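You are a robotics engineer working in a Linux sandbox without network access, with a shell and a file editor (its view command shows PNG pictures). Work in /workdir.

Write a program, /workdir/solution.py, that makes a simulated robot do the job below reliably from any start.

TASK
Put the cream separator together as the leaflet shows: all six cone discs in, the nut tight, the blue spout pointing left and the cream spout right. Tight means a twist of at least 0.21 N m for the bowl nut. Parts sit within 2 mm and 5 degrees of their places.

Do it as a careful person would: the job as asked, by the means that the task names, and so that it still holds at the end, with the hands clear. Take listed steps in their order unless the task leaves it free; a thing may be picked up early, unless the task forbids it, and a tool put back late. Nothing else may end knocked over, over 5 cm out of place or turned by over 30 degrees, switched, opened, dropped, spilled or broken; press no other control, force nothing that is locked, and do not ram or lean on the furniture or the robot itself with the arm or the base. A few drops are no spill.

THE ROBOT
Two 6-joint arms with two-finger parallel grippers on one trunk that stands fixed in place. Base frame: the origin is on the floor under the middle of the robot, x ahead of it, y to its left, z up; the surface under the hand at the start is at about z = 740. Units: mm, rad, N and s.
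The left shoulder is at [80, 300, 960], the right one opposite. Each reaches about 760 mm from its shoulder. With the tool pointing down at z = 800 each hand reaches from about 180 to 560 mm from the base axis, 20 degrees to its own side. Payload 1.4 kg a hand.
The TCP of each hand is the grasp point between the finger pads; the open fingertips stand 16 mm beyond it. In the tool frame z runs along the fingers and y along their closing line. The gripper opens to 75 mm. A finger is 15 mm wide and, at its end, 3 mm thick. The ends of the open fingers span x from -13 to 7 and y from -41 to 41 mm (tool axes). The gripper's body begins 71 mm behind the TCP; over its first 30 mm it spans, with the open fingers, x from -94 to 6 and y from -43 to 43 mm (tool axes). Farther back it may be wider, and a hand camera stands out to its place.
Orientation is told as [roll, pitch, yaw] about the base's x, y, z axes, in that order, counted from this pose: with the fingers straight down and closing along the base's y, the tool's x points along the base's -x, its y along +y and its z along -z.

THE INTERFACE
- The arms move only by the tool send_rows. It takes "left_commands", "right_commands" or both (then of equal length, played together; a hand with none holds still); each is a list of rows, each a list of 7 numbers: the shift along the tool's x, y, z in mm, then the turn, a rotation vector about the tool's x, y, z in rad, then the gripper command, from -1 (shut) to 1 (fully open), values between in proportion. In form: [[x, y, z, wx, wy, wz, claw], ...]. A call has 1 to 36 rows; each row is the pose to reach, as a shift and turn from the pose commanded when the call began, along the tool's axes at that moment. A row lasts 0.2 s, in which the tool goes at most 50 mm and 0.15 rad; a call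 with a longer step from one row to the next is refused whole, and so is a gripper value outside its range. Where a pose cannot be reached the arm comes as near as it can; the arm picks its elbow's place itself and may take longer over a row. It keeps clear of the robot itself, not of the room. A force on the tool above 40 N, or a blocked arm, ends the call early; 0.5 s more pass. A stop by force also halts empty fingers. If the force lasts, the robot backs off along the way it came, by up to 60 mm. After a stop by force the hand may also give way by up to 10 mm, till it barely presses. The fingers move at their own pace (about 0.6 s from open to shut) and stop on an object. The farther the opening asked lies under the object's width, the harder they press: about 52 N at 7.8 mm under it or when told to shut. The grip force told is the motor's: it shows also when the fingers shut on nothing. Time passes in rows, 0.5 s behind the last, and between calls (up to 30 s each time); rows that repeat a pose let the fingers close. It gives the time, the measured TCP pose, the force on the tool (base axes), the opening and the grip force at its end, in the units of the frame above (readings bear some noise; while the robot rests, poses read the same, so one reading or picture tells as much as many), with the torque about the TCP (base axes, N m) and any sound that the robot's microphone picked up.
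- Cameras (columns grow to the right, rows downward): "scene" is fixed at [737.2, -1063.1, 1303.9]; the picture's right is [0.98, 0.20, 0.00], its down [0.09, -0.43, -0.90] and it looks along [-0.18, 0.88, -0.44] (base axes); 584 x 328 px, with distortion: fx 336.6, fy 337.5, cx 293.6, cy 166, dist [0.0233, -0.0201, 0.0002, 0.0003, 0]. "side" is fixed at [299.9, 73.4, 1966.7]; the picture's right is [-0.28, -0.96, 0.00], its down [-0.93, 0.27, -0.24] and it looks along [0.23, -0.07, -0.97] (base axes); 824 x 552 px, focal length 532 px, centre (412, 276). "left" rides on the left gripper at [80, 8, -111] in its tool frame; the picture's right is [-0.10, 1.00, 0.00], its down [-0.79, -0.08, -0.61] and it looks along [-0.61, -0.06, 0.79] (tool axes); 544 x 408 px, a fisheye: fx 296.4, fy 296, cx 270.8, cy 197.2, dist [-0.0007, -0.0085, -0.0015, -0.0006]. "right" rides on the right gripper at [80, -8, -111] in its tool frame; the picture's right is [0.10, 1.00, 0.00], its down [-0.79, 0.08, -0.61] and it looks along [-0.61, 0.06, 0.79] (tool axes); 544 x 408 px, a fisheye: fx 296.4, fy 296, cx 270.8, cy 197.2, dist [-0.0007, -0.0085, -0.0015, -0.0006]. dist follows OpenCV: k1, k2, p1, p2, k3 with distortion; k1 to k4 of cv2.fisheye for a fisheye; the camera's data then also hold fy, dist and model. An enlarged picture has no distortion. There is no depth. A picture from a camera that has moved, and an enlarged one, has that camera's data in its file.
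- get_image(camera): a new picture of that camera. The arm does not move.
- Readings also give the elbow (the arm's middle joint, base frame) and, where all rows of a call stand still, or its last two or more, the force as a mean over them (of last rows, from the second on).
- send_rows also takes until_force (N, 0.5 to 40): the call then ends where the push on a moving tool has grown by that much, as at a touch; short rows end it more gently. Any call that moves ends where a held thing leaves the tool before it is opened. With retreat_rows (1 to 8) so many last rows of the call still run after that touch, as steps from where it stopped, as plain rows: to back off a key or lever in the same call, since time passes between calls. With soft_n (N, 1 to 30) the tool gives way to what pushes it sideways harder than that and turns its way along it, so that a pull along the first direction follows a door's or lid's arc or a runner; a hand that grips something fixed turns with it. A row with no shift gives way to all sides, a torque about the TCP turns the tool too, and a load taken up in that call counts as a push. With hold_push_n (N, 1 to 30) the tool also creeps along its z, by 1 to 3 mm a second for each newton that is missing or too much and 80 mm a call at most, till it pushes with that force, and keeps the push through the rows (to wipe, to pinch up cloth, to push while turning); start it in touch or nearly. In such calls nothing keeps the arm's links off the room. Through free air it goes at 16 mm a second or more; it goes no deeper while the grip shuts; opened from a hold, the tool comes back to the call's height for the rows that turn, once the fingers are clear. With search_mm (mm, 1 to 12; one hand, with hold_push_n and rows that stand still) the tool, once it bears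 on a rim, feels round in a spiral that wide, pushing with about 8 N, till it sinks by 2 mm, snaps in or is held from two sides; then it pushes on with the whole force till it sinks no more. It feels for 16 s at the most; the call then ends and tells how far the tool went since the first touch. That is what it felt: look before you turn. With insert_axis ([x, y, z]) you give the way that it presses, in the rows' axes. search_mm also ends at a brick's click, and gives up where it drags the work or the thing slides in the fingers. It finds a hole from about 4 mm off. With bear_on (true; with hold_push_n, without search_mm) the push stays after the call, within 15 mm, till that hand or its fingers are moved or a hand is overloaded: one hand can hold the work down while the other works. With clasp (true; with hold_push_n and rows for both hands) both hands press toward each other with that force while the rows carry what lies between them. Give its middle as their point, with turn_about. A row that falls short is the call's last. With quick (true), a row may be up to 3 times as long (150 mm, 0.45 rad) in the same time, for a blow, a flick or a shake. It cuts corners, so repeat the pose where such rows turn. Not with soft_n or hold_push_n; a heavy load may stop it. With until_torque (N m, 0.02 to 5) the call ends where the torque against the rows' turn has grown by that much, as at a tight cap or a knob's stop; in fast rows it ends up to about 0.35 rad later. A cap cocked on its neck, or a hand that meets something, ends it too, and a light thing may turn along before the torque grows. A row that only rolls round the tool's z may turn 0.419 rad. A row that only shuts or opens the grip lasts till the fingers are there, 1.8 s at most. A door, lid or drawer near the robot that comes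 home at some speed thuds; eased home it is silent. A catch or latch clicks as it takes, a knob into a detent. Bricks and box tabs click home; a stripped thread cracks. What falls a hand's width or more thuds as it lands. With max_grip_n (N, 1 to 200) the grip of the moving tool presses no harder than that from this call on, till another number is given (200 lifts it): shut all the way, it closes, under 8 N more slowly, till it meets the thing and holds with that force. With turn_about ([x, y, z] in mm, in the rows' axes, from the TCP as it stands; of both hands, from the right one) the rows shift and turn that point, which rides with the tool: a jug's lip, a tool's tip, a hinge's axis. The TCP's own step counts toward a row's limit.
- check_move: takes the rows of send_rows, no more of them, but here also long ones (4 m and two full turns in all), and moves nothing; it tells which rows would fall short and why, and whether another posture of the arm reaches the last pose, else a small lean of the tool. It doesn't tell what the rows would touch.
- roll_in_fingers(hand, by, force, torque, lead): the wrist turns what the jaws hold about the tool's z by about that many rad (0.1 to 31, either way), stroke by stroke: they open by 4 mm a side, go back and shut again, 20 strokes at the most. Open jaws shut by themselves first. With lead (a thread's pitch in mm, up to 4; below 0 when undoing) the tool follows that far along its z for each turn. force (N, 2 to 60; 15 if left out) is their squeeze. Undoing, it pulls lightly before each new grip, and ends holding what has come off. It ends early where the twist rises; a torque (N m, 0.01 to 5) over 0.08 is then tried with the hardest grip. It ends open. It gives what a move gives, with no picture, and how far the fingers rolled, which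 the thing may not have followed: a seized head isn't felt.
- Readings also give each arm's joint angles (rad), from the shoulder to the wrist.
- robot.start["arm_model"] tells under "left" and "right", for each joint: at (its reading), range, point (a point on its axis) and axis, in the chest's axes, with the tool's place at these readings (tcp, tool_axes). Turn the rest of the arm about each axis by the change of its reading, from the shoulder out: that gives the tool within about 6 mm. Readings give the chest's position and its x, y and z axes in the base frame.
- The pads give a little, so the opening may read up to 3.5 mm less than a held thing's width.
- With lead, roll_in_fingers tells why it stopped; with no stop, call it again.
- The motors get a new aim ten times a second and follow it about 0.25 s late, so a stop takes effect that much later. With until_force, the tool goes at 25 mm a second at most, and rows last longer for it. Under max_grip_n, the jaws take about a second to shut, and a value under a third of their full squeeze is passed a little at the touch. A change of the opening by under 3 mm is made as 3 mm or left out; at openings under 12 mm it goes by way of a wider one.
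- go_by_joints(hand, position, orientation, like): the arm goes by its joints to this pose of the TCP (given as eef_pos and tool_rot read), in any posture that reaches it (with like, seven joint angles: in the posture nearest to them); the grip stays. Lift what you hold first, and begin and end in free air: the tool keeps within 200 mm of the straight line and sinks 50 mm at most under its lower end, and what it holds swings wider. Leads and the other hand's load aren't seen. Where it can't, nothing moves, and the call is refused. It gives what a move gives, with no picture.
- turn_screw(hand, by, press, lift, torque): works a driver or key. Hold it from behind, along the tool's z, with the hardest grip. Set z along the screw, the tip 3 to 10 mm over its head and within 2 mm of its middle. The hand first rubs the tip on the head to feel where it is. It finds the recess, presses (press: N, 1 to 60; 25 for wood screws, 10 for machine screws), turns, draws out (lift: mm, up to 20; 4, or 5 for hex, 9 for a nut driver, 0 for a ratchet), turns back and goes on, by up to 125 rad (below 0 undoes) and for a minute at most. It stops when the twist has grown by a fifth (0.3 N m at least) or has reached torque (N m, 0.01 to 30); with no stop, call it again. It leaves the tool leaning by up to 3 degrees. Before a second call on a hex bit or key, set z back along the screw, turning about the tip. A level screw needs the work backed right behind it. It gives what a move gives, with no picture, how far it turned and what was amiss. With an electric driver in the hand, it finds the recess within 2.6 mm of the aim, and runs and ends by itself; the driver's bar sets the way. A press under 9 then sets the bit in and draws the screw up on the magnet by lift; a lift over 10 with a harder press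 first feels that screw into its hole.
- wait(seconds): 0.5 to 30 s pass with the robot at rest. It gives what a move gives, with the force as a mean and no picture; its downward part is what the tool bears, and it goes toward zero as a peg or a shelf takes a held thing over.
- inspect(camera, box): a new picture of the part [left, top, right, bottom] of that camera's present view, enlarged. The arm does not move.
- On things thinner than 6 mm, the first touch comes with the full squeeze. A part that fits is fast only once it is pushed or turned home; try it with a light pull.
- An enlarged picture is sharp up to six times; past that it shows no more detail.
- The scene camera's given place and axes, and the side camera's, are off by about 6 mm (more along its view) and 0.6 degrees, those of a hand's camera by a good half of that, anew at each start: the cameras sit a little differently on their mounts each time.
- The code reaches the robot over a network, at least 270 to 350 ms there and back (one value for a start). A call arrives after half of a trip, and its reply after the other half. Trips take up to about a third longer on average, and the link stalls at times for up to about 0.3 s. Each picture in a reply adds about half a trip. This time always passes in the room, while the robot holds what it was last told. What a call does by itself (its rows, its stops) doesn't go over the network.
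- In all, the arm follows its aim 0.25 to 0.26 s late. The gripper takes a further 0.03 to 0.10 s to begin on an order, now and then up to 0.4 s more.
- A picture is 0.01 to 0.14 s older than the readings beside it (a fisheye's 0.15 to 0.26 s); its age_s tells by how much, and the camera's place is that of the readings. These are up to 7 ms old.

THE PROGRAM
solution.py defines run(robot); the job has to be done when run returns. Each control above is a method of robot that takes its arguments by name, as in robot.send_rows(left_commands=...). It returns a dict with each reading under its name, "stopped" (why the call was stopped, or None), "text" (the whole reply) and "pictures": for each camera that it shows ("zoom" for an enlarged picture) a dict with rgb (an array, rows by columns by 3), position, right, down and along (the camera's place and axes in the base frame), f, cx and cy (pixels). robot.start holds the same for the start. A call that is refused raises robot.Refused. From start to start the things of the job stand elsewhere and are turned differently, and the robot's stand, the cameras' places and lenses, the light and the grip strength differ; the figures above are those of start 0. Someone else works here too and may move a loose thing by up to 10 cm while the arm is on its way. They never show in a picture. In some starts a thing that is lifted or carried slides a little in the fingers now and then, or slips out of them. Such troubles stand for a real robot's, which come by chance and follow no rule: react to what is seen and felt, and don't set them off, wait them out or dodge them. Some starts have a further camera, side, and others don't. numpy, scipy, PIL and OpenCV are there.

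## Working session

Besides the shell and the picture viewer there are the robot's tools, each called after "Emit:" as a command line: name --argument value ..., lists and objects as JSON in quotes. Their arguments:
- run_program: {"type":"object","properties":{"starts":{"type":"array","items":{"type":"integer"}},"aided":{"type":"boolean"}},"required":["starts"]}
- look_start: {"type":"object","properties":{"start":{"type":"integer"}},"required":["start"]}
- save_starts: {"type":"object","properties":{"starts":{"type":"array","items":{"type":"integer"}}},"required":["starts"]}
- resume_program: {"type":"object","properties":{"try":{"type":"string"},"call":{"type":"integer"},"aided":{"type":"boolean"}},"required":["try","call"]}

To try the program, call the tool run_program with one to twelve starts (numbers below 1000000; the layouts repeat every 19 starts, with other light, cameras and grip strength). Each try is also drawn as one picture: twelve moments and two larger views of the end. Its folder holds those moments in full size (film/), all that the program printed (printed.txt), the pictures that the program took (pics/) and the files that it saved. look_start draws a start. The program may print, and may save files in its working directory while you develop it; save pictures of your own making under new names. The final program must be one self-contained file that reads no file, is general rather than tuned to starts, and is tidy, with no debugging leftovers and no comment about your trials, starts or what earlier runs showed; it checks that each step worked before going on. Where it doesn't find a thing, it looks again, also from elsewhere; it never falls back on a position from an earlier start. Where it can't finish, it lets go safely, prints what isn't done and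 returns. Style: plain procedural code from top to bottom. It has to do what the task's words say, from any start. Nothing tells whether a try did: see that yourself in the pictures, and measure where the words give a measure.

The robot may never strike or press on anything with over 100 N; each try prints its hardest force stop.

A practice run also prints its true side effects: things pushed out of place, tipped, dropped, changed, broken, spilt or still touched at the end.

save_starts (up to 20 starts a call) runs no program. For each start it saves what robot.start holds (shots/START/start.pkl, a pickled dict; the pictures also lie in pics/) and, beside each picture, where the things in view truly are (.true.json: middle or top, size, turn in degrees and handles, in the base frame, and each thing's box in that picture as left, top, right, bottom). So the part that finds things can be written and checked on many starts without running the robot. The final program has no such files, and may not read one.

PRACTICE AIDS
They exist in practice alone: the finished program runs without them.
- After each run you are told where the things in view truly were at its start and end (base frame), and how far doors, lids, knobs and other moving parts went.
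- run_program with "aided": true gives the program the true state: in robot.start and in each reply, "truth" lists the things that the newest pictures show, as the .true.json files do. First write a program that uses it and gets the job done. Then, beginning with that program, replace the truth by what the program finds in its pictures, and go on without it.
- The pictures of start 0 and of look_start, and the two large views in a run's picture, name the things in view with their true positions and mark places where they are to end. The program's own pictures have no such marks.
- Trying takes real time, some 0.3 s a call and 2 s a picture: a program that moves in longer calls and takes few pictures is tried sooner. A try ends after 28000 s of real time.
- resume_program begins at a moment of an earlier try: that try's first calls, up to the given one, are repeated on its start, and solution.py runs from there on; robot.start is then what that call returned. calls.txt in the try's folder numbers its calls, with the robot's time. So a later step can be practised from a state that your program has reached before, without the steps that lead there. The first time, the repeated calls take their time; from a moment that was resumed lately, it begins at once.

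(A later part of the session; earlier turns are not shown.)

```bash
cd /workdir && wc -l src/*.py && cat src/06_seeing.py src/07_finding.py
```

```text
   87 src/01_geometry.py
  130 src/02_shapes.py
  148 src/03_pictures.py
   41 src/04_arm.py
  154 src/05_belief.py
  148 src/06_seeing.py
  180 src/07_finding.py
  113 src/08_moving.py
  140 src/09_room.py
  245 src/10_planning.py
  410 src/11_handling.py
  104 src/12_job.py
 1900 total
# ---------------------------------------------------------------- seeing

def take_picture(hand, box=None):
    """A picture from the hand, taken again if the arm had not yet come to rest."""
    arm = world.arms[hand]
    if arm.moved:
        arm.plays, arm.moved = arm.plays[-1:] + arm.plays[:-1], False
        reset_slot(arm.plays[0], spread_of(1.2, 1, 0.17, 0.17))
    for _ in range(3):
        if box is None:
            picture = world.robot.get_image(camera=hand)['pictures'][hand]
        else:
            picture = world.robot.inspect(camera=hand, box=[int(v) for v in box])['pictures']['zoom']
        if np.linalg.norm((arm.read @ arm.mount)[:3, 3] - arm.bias - picture['position']) < 1:
            break
        note(world.robot.wait(seconds=0.5))
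    return dict(picture, hand=hand, stance=stance(), opening=arm.opening)


def mask_hand(picture, fingers=True):
    """Marks the pixels that the hand's own body, and its fingers, leave free."""
    rows, columns = picture['rgb'].shape[:2]
    free = np.zeros((rows, columns), np.uint8)
    free[2:-2, 2:-2] = 1
    shapes = [np.array([(9, -130, -60), (9, 130, -60), (60, 130, -100), (60, -130, -100)], float)]
    if fingers:
        finger = np.vstack([FINGER_OUTER[::-1], FINGER_INNER, [(-58, 0, -62), (7, 0, -66)]])
        shapes += [(finger + [0, picture['opening'] / 2, 0]) * [1, sign, 1] for sign in (1, -1)]
    for corners in shapes:
        line = np.vstack([np.linspace(a, b, 12) for a, b in zip(corners, np.roll(corners, -1, 0))])
        pixels = project(picture, carry_points(inverse(lens_pose(picture['hand'])), line))
        cv2.fillPoly(free, [np.round(np.clip(pixels, -20000, 20000)).astype(np.int32)], 0)
    if picture.get('model') == 'fisheye':
        y, x = np.mgrid[:rows, :columns]
        free[np.hypot(x - picture['cx'], y - picture['cy']) > 1.04 * picture['f']] = 0
    margin = 2 * int(2.5 + picture['f'] / 200) + 1
    picture['free'] = cv2.erode(free, np.ones((margin, margin), np.uint8)) > 0
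    find_edges(picture)
    return picture


def refine(picture, T, expected, prior, edges_at):
    """Slides a pose onto the nearest edges: the pose, the information in them, and the share of them that fit."""
    stiffness = np.linalg.inv(prior)
    for half in (5, 4, 3, 3):
        pixels, normals, weights, moves = drawn(picture, T, edges_at(T, 3.5))
        if len(pixels) < 12:
            return T, np.zeros((6, 6)), 0.0
        offsets, clear = edge_offsets(picture, pixels, normals, half)
        across, step = np.einsum('ni,nik->nk', normals, moves), np.zeros(6)
        for _ in range(4):
            trust = weights * clear / (1 + ((offsets - across @ step) / (half / 5)) ** 2)
            trust *= min(1, 40 / weights.sum()) / 0.35 ** 2
            information = (across * trust[:, None]).T @ across
            step = np.linalg.solve(information + stiffness,
                                   across.T @ (trust * offsets) - stiffness @ difference(T, expected))
        T = nudged(T, step)
    fitting = np.minimum(1, 1.5 * clear) * np.exp(-0.5 * ((offsets - across @ step) / 0.9) ** 2)
    return T, information, fitting @ weights / (weights.sum() + 3)


def match(picture, expected, prior, edges_at):
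    """The pose near the expected one (both in the camera's frame) that fits the picture best."""
    root = np.linalg.cholesky(prior)
    pixels, normals, weights, moves = drawn(picture, expected, edges_at(expected, 7))
    if len(pixels) < 10:
        return expected, np.zeros((6, 6)), 0.0
    results = []
    for change in search(picture, pixels, normals, weights, moves @ root):
        results.append(refine(picture, nudged(expected, root @ change), expected, prior, edges_at))
    return max(results, key=lambda r: r[2] - 0.004 * np.sum(np.linalg.solve(root, difference(r[0], expected)) ** 2))


def onto_tube(picture, T, edges):
    """A spout's pose, turned about its axis till the tube's outline lies best on the picture's edges."""
    tube = [column[np.hypot(*edges[0][:, :2].T) > 64] for column in edges]
    yaws, scores = np.arange(-12, 12.1, 0.4) * DEG, []
    for yaw in yaws:
        pixels, normals, weights, _ = drawn(picture, T @ pose(axes=spin(2, yaw)), tube)
        share = edge_score(picture, 2, pixels[None], normals, weights)[0] if weights.sum() > 8 else 0
        scores.append(share - 0.01 * (yaw / (3 * DEG)) ** 2)
    return T @ pose(axes=spin(2, yaws[np.argmax(scores)]))


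def blockers_of(name, picture):
    """The solids of other parts that may stand between the camera and this one."""
    eye = eye_pose(picture)[:3, 3]
    sight = carry_points(part_pose(name, picture['stance']), [0, 0, HEIGHT[world.parts[name].kind] / 2]) - eye
    found = []
    for other, part in world.parts.items():
        T = part_pose(other, picture['stance'])
        offset = T[:3, 3] - eye
        along = np.clip(offset @ sight / (sight @ sight), 0, 1)
        size = RADIUS[world.parts[name].kind] + RADIUS[part.kind] + HEIGHT[part.kind] + 75 * part.kind.endswith('spout')
        if other != name and np.linalg.norm(offset - along * sight) < size + 20:
            found += solids(part.kind, T)
    return found


def observe(picture, name, need=0.5):
    """The share of a part's outline that shows near its believed place; if that is enough, learns from it."""
    if 'free' not in picture:
        mask_hand(picture)
    hand, then, kind = picture['hand'], picture['stance'], world.parts[name].kind
    expected, shared, prior = linearise(lambda: inverse(eye_pose(picture)) @ part_pose(name, then),
                                        slots_of(name, then) | slots_of(hand, then) | {world.arms[hand].lens})
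    back = inverse(eye_pose(picture))
    blockers = [(shape, back @ T) for shape, T in blockers_of(name, picture)]

    def edges_at(T, pixels):
        return part_edges(kind, T, np.zeros(3), pixels * np.linalg.norm(T[:3, 3]) / picture['f'], blockers)

    size = np.median(np.r_[np.hypot(*edges_at(expected, 7)[0][:, :2].T), RADIUS[kind]])
    depth = np.r_[expected[:3, 3], 0, 0, 0] * max(0.007, 0.25 / size)
    prior = prior + np.diag(np.square([0.1] * 3 + [0.25 * DEG] * 3)) + np.outer(depth, depth)
    T, information, fit = match(picture, expected, prior, edges_at)
    if kind.endswith('spout') and fit > 0:
        T, information, fit = refine(picture, onto_tube(picture, T, edges_at(T, 3.5)), expected, prior, edges_at)
    if fit >= need:
        learn(shared, prior, difference(T, expected), information)
    return fit


def observe_fingers(picture):
    """Finds the fingers in a picture, which tells how the camera sits on the hand."""
    hand, picture = picture['hand'], mask_hand(dict(picture), fingers=False)
    expected, shared, prior = linearise(lambda: inverse(lens_pose(hand)), [world.arms[hand].lens])
    prior = prior + np.diag(np.square([0.15] * 3 + [0.1 * DEG] * 3))
    edges = finger_edges(picture['opening'])
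    T, information, fit = match(picture, expected, prior, lambda *_: edges)
    if fit >= 0.45:
        learn(shared, prior, difference(T, expected), information)


def zoom_box(hand, names, margin=12):
    """The square of the hand camera's view that holds these parts; None if they need the whole view."""
    picture = world.robot.start['pictures'][hand]
    back = inverse(tool_pose(hand) @ lens_pose(hand))
    pixels = [project(picture, carry_points(T, circle(r, z, 12)))
              for name in names for shape, T in solids(kind_of(name), back @ part_pose(name))
              for r, z, weight in SECTION[shape] if weight and (shape != 'base' or z > 100)]
    pixels = np.clip(np.vstack(pixels), 0, [544, 300])
    low, high = pixels.min(0), pixels.max(0)
    half = max((high - low).max() / 2 + margin, 55)
    middle = np.clip((low + high) / 2, half, [544 - half, 408 - half])
    return np.r_[middle - half, middle + half] if half < 175 else None


# ---------------------------------------------------------------- finding the parts

GRID_STEP, TILE = 5.0, 20
GRID = np.stack(np.meshgrid(np.arange(300, 900, GRID_STEP), np.arange(-800, 700, GRID_STEP), indexing='ij'), -1)
BOARD_TOP, PEG_REST = TABLE + 8, TABLE + 20
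ON_BOARD = ['necked disc', 'ring', *DISCS]
BY_SIZE = ['can', 'cream spout', 'milk spout', 'chamber', 'hood', 'float', *ON_BOARD, 'nut']

# Brightness, redness and blueness against the bench's wood, as logarithms.
STEEL, BRASS = (-0.18, -0.09, 0.09), (-0.43, 0.13, -0.54)
COLOUR = {'ring': (-0.7, 0.04, -0.04), 'necked disc': BRASS, 'nut': BRASS, 'milk spout': (-0.42, -0.31, 0.41),
          'cream spout': (0.21, -0.08, -0.02), 'float': (-0.03, 0.36, -0.67)}


def pixels_of(picture, points):
    """Whole pixels of points in the camera's frame; those outside the view land on its masked border."""
    pixels = project(picture, points) * (points[..., 2:] > 5) + 0.5
    return np.clip(pixels, 0, np.array(picture['free'].shape[::-1]) - 1).astype(np.int32)


def ground_point(picture, pixel, height):
    """Where the line of sight through a pixel of a wide picture meets a level plane."""
    off = (np.array(pixel) - [picture['cx'], picture['cy']]) / picture['f']
    angle, eye = np.linalg.norm(off) + 1e-9, eye_pose(picture)
    sight = eye[:3, :3] @ np.r_[off * np.sin(angle) / angle, np.cos(angle)]
    return eye[:3, 3] + sight * (height - eye[2, 3]) / min(sight[2], -1e-3)


def unclaimed(picture):
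    """The pixels that neither the hand nor a known part covers."""
    free, back = np.ones(picture['free'].shape, np.uint8), inverse(eye_pose(picture))
    for name, part in world.parts.items():
        for shape, T in solids(part.kind, back @ part_pose(name, picture['stance'])):
            rings = [carry_points(T, circle(r, z, 16)) for r, z, _ in SECTION[shape]]
            if min(ring[:, 2].min() for ring in rings) > 5:
                for pair in zip(rings, rings[1:]):
                    outline = np.clip(project(picture, np.vstack(pair)), -5000, 5000).round().astype(np.int32)
                    cv2.fillConvexPoly(free, cv2.convexHull(outline), 0)
    return picture['free'] & (cv2.erode(free, np.ones((7, 7), np.uint8)) > 0)


def outline_scores(picture, free, T, edges, offsets):
    """For a body at T, shifted by each of the offsets: how well its edges show, and the share of them in view."""
    back = inverse(eye_pose(picture))
    points, directions = carry_points(back @ T, edges[0]), edges[1] @ (back @ T)[:3, :3].T
    along = project(picture, points + 0.05 * directions) - project(picture, points)
    direction = np.round(np.arctan2(-along[:, 0], along[:, 1]) * BINS / np.pi).astype(np.int32) % BINS
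    x, y = np.moveaxis(pixels_of(picture, (points + (offsets @ back[:3, :3].T)[:, None]).astype(np.float32)), -1, 0)
    nearness = min(1, 450 / np.linalg.norm(carry_points(back, T[:3, 3]))) ** 2
    shown, weights = free[y, x], nearness * edges[2] / (edges[2].sum() + 2)
    return np.array([(edge_level(picture, 2)[1][direction, y + 1, x + 1] * shown) @ weights, shown @ weights])


def scan(pictures, kind, rest):
    """How well the outline of a part in its resting pose shows in the pictures, for each place on the bench."""
    total = np.zeros((2, *GRID.shape[:2]))
    offsets = np.pad((GRID[:TILE, :TILE] - GRID[:TILE, :TILE].mean((0, 1))).reshape(-1, 2), ((0, 0), (0, 1)))
    for picture in pictures:
        eye, free, found = eye_pose(picture), unclaimed(picture), np.zeros_like(total)
        for i, j in np.ndindex(len(GRID) // TILE, GRID.shape[1] // TILE):
            rows, columns = slice(i * TILE, (i + 1) * TILE), slice(j * TILE, (j + 1) * TILE)
            T = shifted(rest, [*GRID[rows, columns].mean((0, 1)), 0])
            middle = carry_points(inverse(eye), T[:3, 3])
            distance = np.linalg.norm(middle)
            if middle[2] > 0.4 * distance and distance < 850:
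                edges = turned_edges(kind, carry_points(inverse(T), eye[:3, 3]), 7 * distance / picture['f'])
                found[:, rows, columns] = outline_scores(picture, free, T, edges, offsets).reshape(2, TILE, TILE)
        total += found + [cv2.dilate(layer, np.ones((3, 3))) for layer in found]
    return total[0] / (total[1] + 0.8)


def colour_of(picture, name):
    """A part's colour against the bench's wood; None if it is hidden."""
    back = inverse(eye_pose(picture))
    T, section = back @ part_pose(name, picture['stance']), SECTION[kind_of(name)]
    points = np.vstack([circle(r, z, 16) for r, z, _ in (section + np.roll(section, -1, 0)) / 2])
    points = points + 0.004 * (inverse(T)[:3, 3] - points)
    points = carry_points(T, points[~hidden(points, inverse(T)[:3, 3], section)])
    for shape, place in blockers_of(name, picture):
        local = inverse(back @ place)
        points = points[~hidden(carry_points(local, points), local[:3, 3], SECTION[shape])]
    bench = carry_points(back, np.insert(GRID[20:90:4, 40:260:4].reshape(-1, 2), 2, TABLE, 1))
    colours = []
    for x, y in (pixels_of(picture, points).T, pixels_of(picture, bench).T):
        if picture['free'][y, x].sum() < 10:
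            return None
        colours.append(np.log(np.median(picture['rgb'][y, x][picture['free'][y, x]], 0) + 3))
    red, green, blue = colours[0] - colours[1]
    return np.array([green, red - green, blue - green])


def has_its_colour(pictures, name):
    colours = [c for c in (colour_of(picture, name) for picture in pictures) if c is not None]
    return bool(colours) and (np.abs(np.median(colours, 0) - COLOUR.get(name, STEEL)) < [0.55, 0.2, 0.3]).all()


def tube_yaw(pictures, name):
    """The way a spout's tube points, judged by its outline in the pictures."""
    yaws, scores = np.arange(0, 360, 2) * DEG, []
    eyes = [eye_pose(picture)[:3, 3] for picture in pictures]
    for T in part_pose(name) @ pose(axes=spin(2, yaws)):
        sums = np.zeros(2)
        for picture, eye in zip(pictures, eyes):
            points, directions, weights = turned_edges('tube', carry_points(inverse(T @ TUBE), eye), 6)
            weights *= ~hidden(carry_points(TUBE, points), carry_points(inverse(T), eye), SECTION[name])
            sums += outline_scores(picture, picture['free'], T @ TUBE, (points, directions, weights), np.zeros((1, 3)))[:, 0]
        scores.append(sums[0] / (sums[1] + 0.5))
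    return yaws[np.argmax(scores)]


def apart(kind, places, name=None):
    """Whether a part of this kind at these places would stand apart from the other known parts."""
    return np.all([np.linalg.norm(places - part_pose(other)[:2, 3], axis=-1) > RADIUS[kind] + RADIUS[part.kind] - 25
                   for other, part in world.parts.items() if other != name], 0)


def borne_out(pictures, name, least=0.56):
    """Whether a part shows clearly at its believed place; if not, it is forgotten and nothing is learnt."""
    kept = world.mean.copy(), world.cov.copy()
    place = part_pose(name)[:3, 3]
    nearest = sorted(pictures, key=lambda picture: np.linalg.norm(eye_pose(picture)[:3, 3] - place))
    fits = sorted(observe(picture, name) for picture in nearest)
    if fits[-1] > least and fits[-2] > least - 0.1 and apart(kind_of(name), part_pose(name)[:2, 3], name):
        return True
    world.mean, world.cov = kept
    del world.parts[name]
    return False


def find_base(pictures):
    """Looks for the separator's red base."""
    patches = []
    for picture in pictures:
        red, green, blue = np.moveaxis(cv2.blur(picture['rgb'], (3, 3)) + 3.0, -1, 0)
        mask = picture['free'] & (red > 1.9 * green) & (blue > 0.62 * green)
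        _, _, sizes, middles = cv2.connectedComponentsWithStats(mask.astype(np.uint8))
        for size, middle in zip(sizes[1:, 4], middles[1:]):
            place = ground_point(picture, middle, TABLE + 45)
            if size > 250 and 350 < place[0] < 900 and abs(place[1]) < 500:
                patches.append((size, *place[:2]))
    places = np.array(sorted(patches, reverse=True)).reshape(-1, 3)[:, 1:]
    for place in [np.median(places[:5], 0), *places[:4]] if len(places) else []:
        believe('base', None, pose([*place, TABLE]), spread_of(30, 0.5, 0.2))
        if borne_out(pictures, 'base'):
            return True
    return False


def find_parts(pictures, names, least):
    """Looks all over the bench for these parts, which are of one kind."""
    kind, names = kind_of(names[0]), list(names)
    for height in (PEG_REST, TABLE, BOARD_TOP) if names[0] in ON_BOARD else (TABLE, BOARD_TOP):
        scores = scan(pictures, kind, pose([0, 0, height])) * apart(kind, GRID)
        for _ in range(len(names) + 5):
            best = np.unravel_index(np.argmax(scores), scores.shape)
            if scores[best] < 0.08:
                break
            scores[np.linalg.norm(GRID - GRID[best], axis=2) < 0.5 * RADIUS[kind] + 10] = 0
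            name, T = names[0], pose([*GRID[best], height])
            believe(name, None, T, spread_of(4, 0.5, 0.3))
            if not has_its_colour(pictures, name):
                del world.parts[name]
                continue
            if kind.endswith('spout'):
                believe(name, None, T @ pose(axes=spin(2, tube_yaw(pictures, name))), spread_of(4, 0.5, 0.3, 3))
            if borne_out(pictures, name, least):
                names.pop(0)
                if not names:
                    return


def find_missing(pictures):
    """Looks for all parts whose place isn't known, first for those that show most clearly."""
    for least in (0.66, 0.56):
        for kind in dict.fromkeys(map(kind_of, BY_SIZE)):
            names = [name for name in BY_SIZE if kind_of(name) == kind and name not in world.parts]
            if names:
                find_parts(pictures, names, least)
```

```bash
cd /workdir && cat src/11_handling.py src/12_job.py
```

```text
# ---------------------------------------------------------------- handling the parts

SEEN, THREAD = 0.42, 2.0
OTHER = {'left': 'right', 'right': 'left'}


def look(hand, *names, wide=False):
    """Takes one picture, and tells for each of the parts whether it shows near its believed place."""
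    picture = take_picture(hand, None if wide else zoom_box(hand, names))
    return [observe(picture, name, SEEN) >= SEEN for name in names]


def parking(hand):
    """Out of the other hand's way, with the separator in the camera's view."""
    place = np.array([370, 400 * SIDE[hand], 1060])
    way = (part_pose('base')[:3, 3] if 'base' in world.parts else [620, 0, 0]) - place
    return pose(place, tool_axes(60 * DEG, np.arctan2(way[1], way[0]) + 30 * DEG * SIDE[hand]))


def park(hand):
    if np.linalg.norm(difference(parking(hand), tool_pose(hand)) * [1, 1, 1, 300, 300, 300]) > 50:
        travel(hand, parking(hand), 75)


def holds(hand, name):
    width = GRIP[kind_of(name)].width
    return max(width - 4, 0.4 * width) < world.arms[hand].opening < width + 4


def foot_of(name):
    return part_pose(name)[2, 3] - part_pose('base')[2, 3]


def below(name):
    """The last part on the base that shows beneath this one."""
    earlier = [other for other in ORDER[1:ORDER.index(name)] if other not in ('nut', 'float')]
    return [other for other in earlier if other in world.parts and world.parts[other].on == 'base'][-1:]


def look_from_both(hand, name):
    """Both hands look at a part over the base; tells whether either saw it together with what it goes on."""
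    lower = below(name)
    near = look(hand, name, *(['base'] if ORDER.index(name) < ORDER.index('cream spout') else []), *lower)
    far = look(OTHER[hand], 'base', *lower, name)
    return near[0] and any(near[1:]) or far[-1] and any(far[:-1])


def let_go(hand, name):
    """Opens, and rises till the fingers are clear of the part."""
    way = GRIP[kind_of(name)]
    believe(name, None, part_pose(name), spread_of(2, 4, 2, 2))
    set_grip(hand, way.opening)
    move(hand, drawn_in(hand, raised(tool_pose(hand), way.top - way.low + 25)), step=15)


def lose(hand, name):
    print(f'The {kind_of(name)} has left the fingers.')
    del world.parts[name]
    set_grip(hand, GRIP[kind_of(name)].opening)


def reach_for(hand, name, grip, opening):
    """Brings the fingers to a grip on a part, by sight; False if the part isn't there or is beyond reach."""
    def tool(height):
        return raised(upright(part_pose(name)) @ grip, height)

    park(OTHER[hand])
    travel(hand, drawn_in(hand, tool(75)), opening)
    loosen(name, spread_of(3, 2, 0.5, 2))
    if not look(hand, name, wide=True)[0]:
        del world.parts[name]
        return False
    if reach_margin(hand, tool(0)) < -1:
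        return False
    above = GRIP[kind_of(name)].top - carry_points(grip, FINGER_CORNER)[2] + 10
    move(hand, tool(above), step=25)
    look(hand, name)
    settle(hand, tool(above), 2, 2)
    flat = 0 < carry_points(grip, FINGER_CORNER)[2] < 2
    move(hand, tool(2 * flat), step=10, free=opening > 0 and not flat)
    settle(hand, tool(2 * flat), tries=3 if opening else 0, free=not flat)
    if flat:
        follow(hand, [tool(0)] * 5, np.linspace(0, 1, 5)[:, None] * [0, 0, -2])
    return True


def look_after(hand, name, T):
    """Looks for a part that was slid to about T."""
    believe(name, None, T, spread_of(14, 0.5, 0.3, 12))
    travel(hand, view_of(hand, T[:3, 3] + [0, 0, 50]), 75)
    if not look(hand, name, wide=True)[0]:
        del world.parts[name]


def draw_near(name):
    """Slides a part that is too far for a proper grip toward the robot; False if there is no way to."""
    step = plan_drawing(name, 45)
    if step is None:
        return name == 'hood' and 'milk spout' in world.parts and cup_near()
    hand, way = step.hand, GRIP[kind_of(name)]
    if reach_for(hand, name, step.grip, step.opening):
        if step.opening:
            set_grip(hand, 0, way.force)
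        start, T = tool_pose(hand), upright(part_pose(name))
        path = [start] * 5 + eased(start, shifted(start, step.way), 6)
        press = np.array([0, 0, 0.6 * WEIGHT[kind_of(name)] if step.opening else -1.5])
        follow(hand, path, np.minimum(1, np.arange(len(path)) / 4)[:, None] * press)
        ease_off(hand)
        set_grip(hand, step.opening)
        move(hand, drawn_in(hand, raised(tool_pose(hand), 30)), step=12)
        look_after(hand, name, shifted(T, 0.8 * step.way))
    return True


def cup_near():
    """Draws the hood, where no finger reaches it, nearer with the milk spout held over its neck, and puts that back."""
    step, cup = plan_cupping(), 'milk spout'
    if step is None:
        return False
    hand, home = step.hand, upright(part_pose(cup))

    def tool(height):
        return cup_tool(inverse(local_pose(cup)), step.yaw, step.way, height)

    if take(hand, cup, step.grip) and carry(hand, cup, drawn_in(hand, tool(50))):
        move(hand, tool(38), step=12)
        loosen('hood', spread_of(3, 0, 0))
        if all(look(hand, 'hood', cup)):
            move(hand, tool(0), step=8, free=False)
            settle(hand, tool(0), 2, 2, free=False)
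            move(hand, shifted(tool(0), 55 * step.way), step=6, free=False)
            move(hand, shifted(tool(45), 48 * step.way), step=8, free=False)
            believe('hood', None, shifted(upright(part_pose('hood')), 48 * step.way), spread_of(14, 0.5, 0.3))
        set_down(hand, cup, home)
        look_after(hand, 'hood', upright(part_pose('hood')))
    return True


def take(hand, name, grip):
    """Picks a part up, and finds how it sits in the fingers."""
    way, on_base = GRIP[kind_of(name)], world.parts[name].on == 'base'
    if not reach_for(hand, name, grip, way.opening):
        return False
    set_grip(hand, 0, way.force)
    if not holds(hand, name):
        let_go(hand, name)
        return False
    rise = max(10, WAY_DOWN[name].arrival - foot_of(name)) if on_base else 40
    believe(name, hand, inverse(tool_pose(hand)) @ part_pose(name), spread_of(1.5, 1.5, 3, 2))
    move(hand, drawn_in(hand, raised(tool_pose(hand), rise)), step=12)
    if not holds(hand, name):
        lose(hand, name)
        return False
    if not look(hand, name)[0]:
        loosen(name, spread_of(4, 4, 8, 5))
        look(hand, name)
    return True


def carry(hand, name, goal):
    """Takes the held part to a pose of the tool; False if it slips out on the way."""
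    for _ in range(3):
        arrived = travel(hand, goal)
        if not holds(hand, name):
            lose(hand, name)
            return False
        if arrived:
            break
    return True


def set_down(hand, name, spot):
    """Sets the held part on the bench, pointing as the spot does if the hand can turn so far."""
    kind, grip = kind_of(name), inverse(local_pose(name))
    spot = raised(spot, max(0, 1 - carry_points(grip, FINGER_CORNER)[2]))
    if name not in POINTING:
        tools = spot @ pose(axes=spin(2, TURNS)) @ grip
        spot = spot @ pose(axes=spin(2, TURNS[np.argmin(effort(hand, kind, tools, raised(tools, 30), spot, obstacles()))]))
    if carry(hand, name, drawn_in(hand, raised(spot @ grip, 35))):
        move(hand, raised(spot @ grip, -1), step=10, free=False)
        let_go(hand, name)
        T = upright(part_pose(name))
        believe(name, None, raised(T, TABLE - T[2, 3]), spread_of(4, 0.5, 0.3, 2))


def put_aside(hand, name):
    """Sets the held part down on the free place nearest to the middle of the bench."""
    spots = free_spots(name, obstacles())
    if spots:
        spot, costs = min(spots, key=lambda s: s[1].min() + np.linalg.norm(s[0][:2, 3] - [450, 0]) / 50)
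        set_down(hand, name, spot @ pose(axes=spin(2, TURNS[costs.argmin()])))


def over_base(hand, name, yaw, height, aside=(0, 0)):
    """The tool's pose that has the held part on the spindle's line, slanted no more than the reach demands."""
    kind, T = kind_of(name), shifted(on_axis(height, yaw), [*aside, 0])
    for slant in np.arange(0, GRIP[kind].slant + 7 * DEG, DEG):
        tool = slanted(kind, T, inverse(local_pose(name)), slant)
        if joints_for(hand, tool)[1] > 7:
            break
    return tool


def wiggle(hand, tool, sideways, down):
    """Presses the held part lightly down from where it is, and nudges it to all sides."""
    angles = 2.83 * (np.arange(18) // 2)
    forces = np.c_[sideways * np.cos(angles), sideways * np.sin(angles), np.full(18, -down)]
    follow(hand, [tool] * 20, np.vstack([forces, [(0, 0, -down)] * 2]))


def lower(hand, name, yaw, height):
    """Lowers the held part to a height on the spindle; False if it stays caught."""
    for sideways, down in ((0, 0), (1.5, 1.5), (2.5, 2), (3.5, 3)):
        if sideways:
            wiggle(hand, over_base(hand, name, yaw, foot_of(name)), sideways, down)
        move(hand, over_base(hand, name, yaw, height), step=9, free=False)
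        if foot_of(name) < height + 6.5 or not holds(hand, name):
            return True
    return False


def opening_for(name):
    """How far off the spindle's line the middle of the rim lies that a part goes into."""
    if ORDER.index(name) <= ORDER.index('milk spout'):
        return np.zeros(2)
    return (part_pose(below(name)[0])[:3, 3] - on_axis(WAY_DOWN[name].seat)[:3, 3])[:2]


def line_up(hand, name, yaw, height, within=0.9):
    """Brings the held part over its place by sight."""
    for attempt in range(3):
        loosen(name, np.array(spread_of(1.5, 1.5, 2, 2)) * (1 + attempt))
        seen = look_from_both(hand, name)
        goal = over_base(hand, name, yaw, height, opening_for(name))
        near = np.linalg.norm(difference(goal, tool_pose(hand))[:2]) < 4
        settle(hand, goal, within, 4)
        if near and seen:
            break


def thread_on(hand, name, yaws):
    """Lowers the held part over the spindle."""
    down = WAY_DOWN[name]
    for yaw in np.resize(yaws, 4):
        line_up(hand, name, yaw, down.arrival)
        move(hand, over_base(hand, name, yaw, down.hover), step=12)
        line_up(hand, name, yaw, down.hover, 0.7)
        if all(lower(hand, name, yaw, height) for height in down.gates):
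            break
        move(hand, over_base(hand, name, yaw, down.arrival), step=12)
    ease_off(hand)


def nest(hand, name, yaws):
    """Lowers the held part into the rim beneath it, and there as near to the spindle's line as the play allows.
    Feet and rims are not quite round, so a part that catches is lifted and tried turned by a few degrees."""
    down = WAY_DOWN[name]
    line_up(hand, name, yaws[0], down.arrival, 1.5)
    for yaw in np.resize(yaws, 12):
        move(hand, over_base(hand, name, yaw, down.hover, opening_for(name)), step=12)
        line_up(hand, name, yaw, down.hover, 0.7)
        move(hand, over_base(hand, name, yaw, down.seat + 1.5, opening_for(name)), step=6, free=False)
        if foot_of(name) > down.seat + 2.5:
            wiggle(hand, over_base(hand, name, yaw, foot_of(name), opening_for(name)), 0.5, 0.8)
        loosen(name, spread_of(0.5, 0.5, 0.7, 0.7))
        look_from_both(hand, name)
        if foot_of(name) < down.seat + 3:
            aside = opening_for(name)
            aside *= max(0, 1 - 0.7 / (np.linalg.norm(aside) + 1e-9))
            settle(hand, over_base(hand, name, yaw, down.seat + 1.2, aside), 0.5, 8, free=False)
            if foot_of(name) < down.seat + 3.5:
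                return
        if not holds(hand, name):
            return
        move(hand, raised(tool_pose(hand), 5), step=6, free=False)


def set_on(hand, name):
    """Brings the held part over the spindle, lowers it and lets go; False if it doesn't get there."""
    turns = np.zeros(1) if name in POINTING else np.arange(96) * 3.75 * DEG
    costs = base_effort(hand, name, pose(axes=spin(2, turns)) @ inverse(local_pose(name)), obstacles(), spare=3)
    if not np.isfinite(costs).any():
        put_aside(hand, name)
        return False
    choices = [np.flatnonzero((np.arange(len(turns)) - costs.argmin()) % 6 == k) for k in (0, 2, 4, 1, 5, 3)]
    yaws = [POINTING.get(name, 0) + turns[c[costs[c].argmin()]] for c in choices if np.isfinite(costs[c]).any()]
    if not carry(hand, name, over_base(hand, name, yaws[0], WAY_DOWN[name].arrival)):
        return False
    (thread_on if WAY_DOWN[name].gates else nest)(hand, name, yaws)
    let_go(hand, name)
    return True


def ring_shows(hand):
    """Whether the ring's black shows round the foot of the spindle."""
    picture = take_picture(hand, zoom_box(hand, ['base']))
    observe(picture, 'base', SEEN)
    x, y = pixels_of(picture, carry_points(inverse(eye_pose(picture)) @ seated('ring'), circle(34.5, 3.5, 48))).T
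    darkest = cv2.erode(cv2.blur(picture['rgb'], (3, 3)).max(2), np.ones((5, 5), np.uint8))
    return np.mean(picture['free'][y, x] & (darkest[y, x] < 0.55 * np.median(picture['rgb']))) > 0.35


def check_seat(hand, name, T):
    """Looks where a part that was let go at T has come to rest on the base; it is forgotten if it isn't there."""
    seat, T = WAY_DOWN[name].seat, inverse(part_pose('base')) @ T
    fall, play = max(0, T[2, 3] - seat), 0.7 if kind_of(name) in ON_SPINDLE else 2
    unsure = 0.2 if name == 'float' else 1.5
    for other in below(name) if play > 1 else []:
        loosen(other, spread_of(0.7, 0, 0, 0.5))
    believe(name, 'base', pose([0, 0, seat], spin(2, yaw_of(T))), spread_of(play, unsure, unsure, 3))
    if play > 1 or name == 'ring':
        travel(hand, view_of(hand, on_axis(seat + 20)[:3, 3]), 75)
    if name == 'ring':
        if not ring_shows(hand):
            del world.parts[name]
        return
    if not look_from_both(hand, name):
        believe(name, 'base', pose([0, 0, seat + fall / 2 + 5], spin(2, yaw_of(T))), spread_of(3, fall / 2 + 8, 5, 5))
        if not look_from_both(hand, name) or name in DISCS and foot_of(name) < seat - 2.5:
            del world.parts[name]
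            return
    if name == 'float':
        park(hand)
        travel(OTHER[hand], view_of(OTHER[hand], on_axis(seat + 20)[:3, 3]), 75)
        look(OTHER[hand], 'chamber', name)
    if name != 'nut' and np.isfinite(miss(name)):
        pin(name, seat)


def miss(name):
    """How far a part is off its place, in shares of what is allowed; infinite if it doesn't sit on the base."""
    if name not in world.parts or world.parts[name].on != 'base':
        return np.inf
    T, seat = local_pose(name), WAY_DOWN[name].seat
    if T[2, 3] - seat > (5 if name == 'float' else 2.4) or lean_of(T) > (6 if name in DISCS else 3.5) * DEG:
        return np.inf
    aside = 0 if kind_of(name) in ON_SPINDLE else np.linalg.norm(T[:2, 3])
    return max(aside / 2, abs(wrap(yaw_of(T) - POINTING.get(name, yaw_of(T)))) / (5 * DEG))


def view_of(hand, point):
    """A pose from which the hand's camera looks down on a point, past the fingers."""
    way = point - shoulder(hand)
    heading = np.arctan2(way[1], way[0])
    axes = tool_axes(38 * DEG, heading)
    return drawn_in(hand, pose(point + spin(2, heading) @ [-220, 0, 140] - axes @ CAMERA_ON_HAND, axes))


def nut_tool(foot, heading):
    return on_axis(foot + 1.5, heading) @ grip_pose('nut', 75 * DEG)


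def widest_swing(hand):
    """The headings, clockwise, through which a hand can best carry the nut round."""
    headings = np.arange(140, -141, -5) * DEG
    tools = nut_tool(NUT_DOWN, headings)
    costs = effort(hand, 'nut', tools, raised(tools, 20), on_axis(NUT_DOWN), obstacles('nut'))
    costs[np.abs(joints_for(hand, tools)[0][:, 4]) > 56 * DEG] = np.inf
    for count in range(26, 7, -1):
        sums = np.convolve(np.minimum(costs, 1e3), np.ones(count), 'valid')
        first = np.argmin(sums)
        if costs[first:first + count].max() < 3:
            return headings[first:first + count]
    return headings[:0]


def tighten():
    """Screws the nut down stroke by stroke, till it stands on the hood and twice in a row stops the hand's turn."""
    swings = {hand: widest_swing(hand) for hand in SIDE}
    hand = max(SIDE, key=lambda hand: len(swings[hand]))
    arm, swing = world.arms[hand], swings[hand]
    if not len(swing):
        return False
    park(OTHER[hand])
    foot, stops, gripped = foot_of('nut'), 0, False
    for stroke in range(50):
        if gripped:
            heading = np.arctan2(*tool_pose(hand)[1::-1, 2])
            headings = np.linspace(heading, swing[0], 3 + int(abs(swing[0] - heading) / 0.13))
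            follow(hand, nut_tool(foot, np.r_[headings[1:], swing[0]]), free=True)
        else:
            reset_lead(arm)
            travel(hand, drawn_in(hand, nut_tool(foot + 25, swing[len(swing) // 2])), 50)
            look_from_both(hand, 'nut')
            foot = foot_of('nut')
            move(hand, nut_tool(foot + 16, swing[0]))
            look_from_both(hand, 'nut')
            move(hand, nut_tool(foot, swing[0]), step=10)
        settle(hand, nut_tool(foot, swing[0]))
        set_grip(hand, 0, 30)
        gripped, push = holds(hand, 'nut'), np.tile([0, 0, -1.5 if stroke < 3 else -0.3], (len(swing), 1))
        free = gripped and follow(hand, nut_tool(foot, swing[1:]), push, until_torque=0.3)
        turned = swing[0] - np.arctan2(*tool_pose(hand)[1::-1, 2])
        gripped = holds(hand, 'nut') and abs(tool_pose(hand)[2, 3] - nut_tool(foot, 0)[2, 3]) < 5
        ease_off(hand)
        set_grip(hand, 50)
        foot = max(NUT_DOWN, foot - THREAD * turned / (2 * np.pi))
        believe('nut', 'base', pose([0, 0, foot]), spread_of(0.3, 1.5, 0.5))
        if not gripped:
            move(hand, raised(tool_pose(hand), 25), step=12, free=False)
        elif not free or stroke % 4 == 3:
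            look_from_both(hand, 'nut')
            foot = foot_of('nut')
        stops = stops + 1 if gripped and not free and foot < NUT_DOWN + 1.5 else 0
        if stops == 2:
            break
    move(hand, raised(tool_pose(hand), 25), step=12)
    return stops == 2


# ---------------------------------------------------------------- the job

# Where a hand goes to look over the bench: x, y toward its own side, z, tilt and heading toward its own side.
FIRST_VIEWS = [(350, 330, 1030, 12, 15), (340, 230, 1030, 18, -35), (360, 300, 1020, 36, -12)]
OTHER_VIEWS = [(430, 380, 1050, 25, 25), (440, 180, 1080, 30, -30), (300, 150, 1000, 8, -40)]


def survey(views):
    pictures = []
    for hand in SIDE:
        park(OTHER[hand])
        for x, y, z, tilt, heading in views:
            travel(hand, pose([x, y * SIDE[hand], z], tool_axes(tilt * DEG, heading * DEG * SIDE[hand])), 75)
            pictures.append(mask_hand(take_picture(hand)))
    return pictures


def first_look():
    """Finds how the cameras sit, the base and the parts."""
    pictures = []
    for hand, arm in world.arms.items():
        pictures.append(dict(world.robot.start['pictures'][hand], hand=hand, stance=stance(), opening=arm.opening))
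        observe_fingers(pictures[-1])
        anchor(hand)
    for hand in SIDE:
        for x, y, z, tilt, heading in FIRST_VIEWS:
            move(hand, pose([x, y * SIDE[hand], z], tool_axes(tilt * DEG, heading * DEG * SIDE[hand])))
            pictures.append(take_picture(hand))
        observe_fingers(pictures[-3])
        move(hand, parking(hand))
    pictures = [mask_hand(picture) for picture in pictures]
    if not find_base(pictures):
        return False
    find_missing(pictures)
    note_fixtures()
    discs = sorted((world.parts[name] for name in DISCS if name in world.parts), key=lambda part: part.T[0, 3])
    for name, part in zip(DISCS, discs):
        world.parts[name], world.slots[name] = part, part.slot
    return True


def find_again(name):
    """Looks over the bench anew, where any part may have been moved, and at last for this part on the base."""
    for views in (FIRST_VIEWS, OTHER_VIEWS):
        pictures = survey(views)
        known = {other: part_pose(other) for other, part in world.parts.items() if part.on is None and other != 'base'}
        for other in known:
            loosen(other, spread_of(2, 0, 0, 2))
            borne_out(pictures, other)
        find_missing(pictures)
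        for other in known.keys() - world.parts.keys():
            believe(other, None, known[other], spread_of(3, 0.5, 0.3, 2))
        if name in world.parts:
            return True
    park('left')
    travel('right', view_of('right', seated(name)[:3, 3]))
    check_seat('right', name, seated(name))
    return name in world.parts


def make_ready(name):
    """Finds a part, and shifts it on the bench till a hand can take it straight to the base; gives that step."""
    for _ in range(12):
        if name not in world.parts and not find_again(name) or miss(name) < 0.6:
            return None
        step = plan(name)
        if step is None:
            if world.parts[name].on == 'base' or not draw_near(name):
                return None
        elif step.spot is None:
            return step
        elif take(step.hand, name, step.grip):
            set_down(step.hand, name, step.spot)
    return None


def fit(name):
    """Gets one part into its place, and sets it anew if it is near the limits of what is allowed."""
    for attempt in range(7):
        step = make_ready(name)
        if step and take(step.hand, name, step.grip) and set_on(step.hand, name):
            check_seat(step.hand, name, part_pose(name))
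        if not step or miss(name) < 0.7 + 0.1 * attempt:
            break
    return np.isfinite(miss(name)) and (name != 'nut' or tighten())


def run(robot):
    start_belief(robot)
    left_to_do = list(ORDER)
    try:
        found = first_look()
        while found and left_to_do and fit(left_to_do[0]):
            if left_to_do.pop(0) == 'nut':
                for name in ('chamber', 'float', 'can'):
                    make_ready(name)
    except robot.Refused as refusal:
        print('The robot refused a call:', refusal)
    for hand in SIDE:
        if held_by(hand):
            put_aside(hand, held_by(hand))
        if 'base' in world.parts:
            park(hand)
    print('Not done: ' + ', '.join(left_to_do) if left_to_do else 'The separator is put together.')
```

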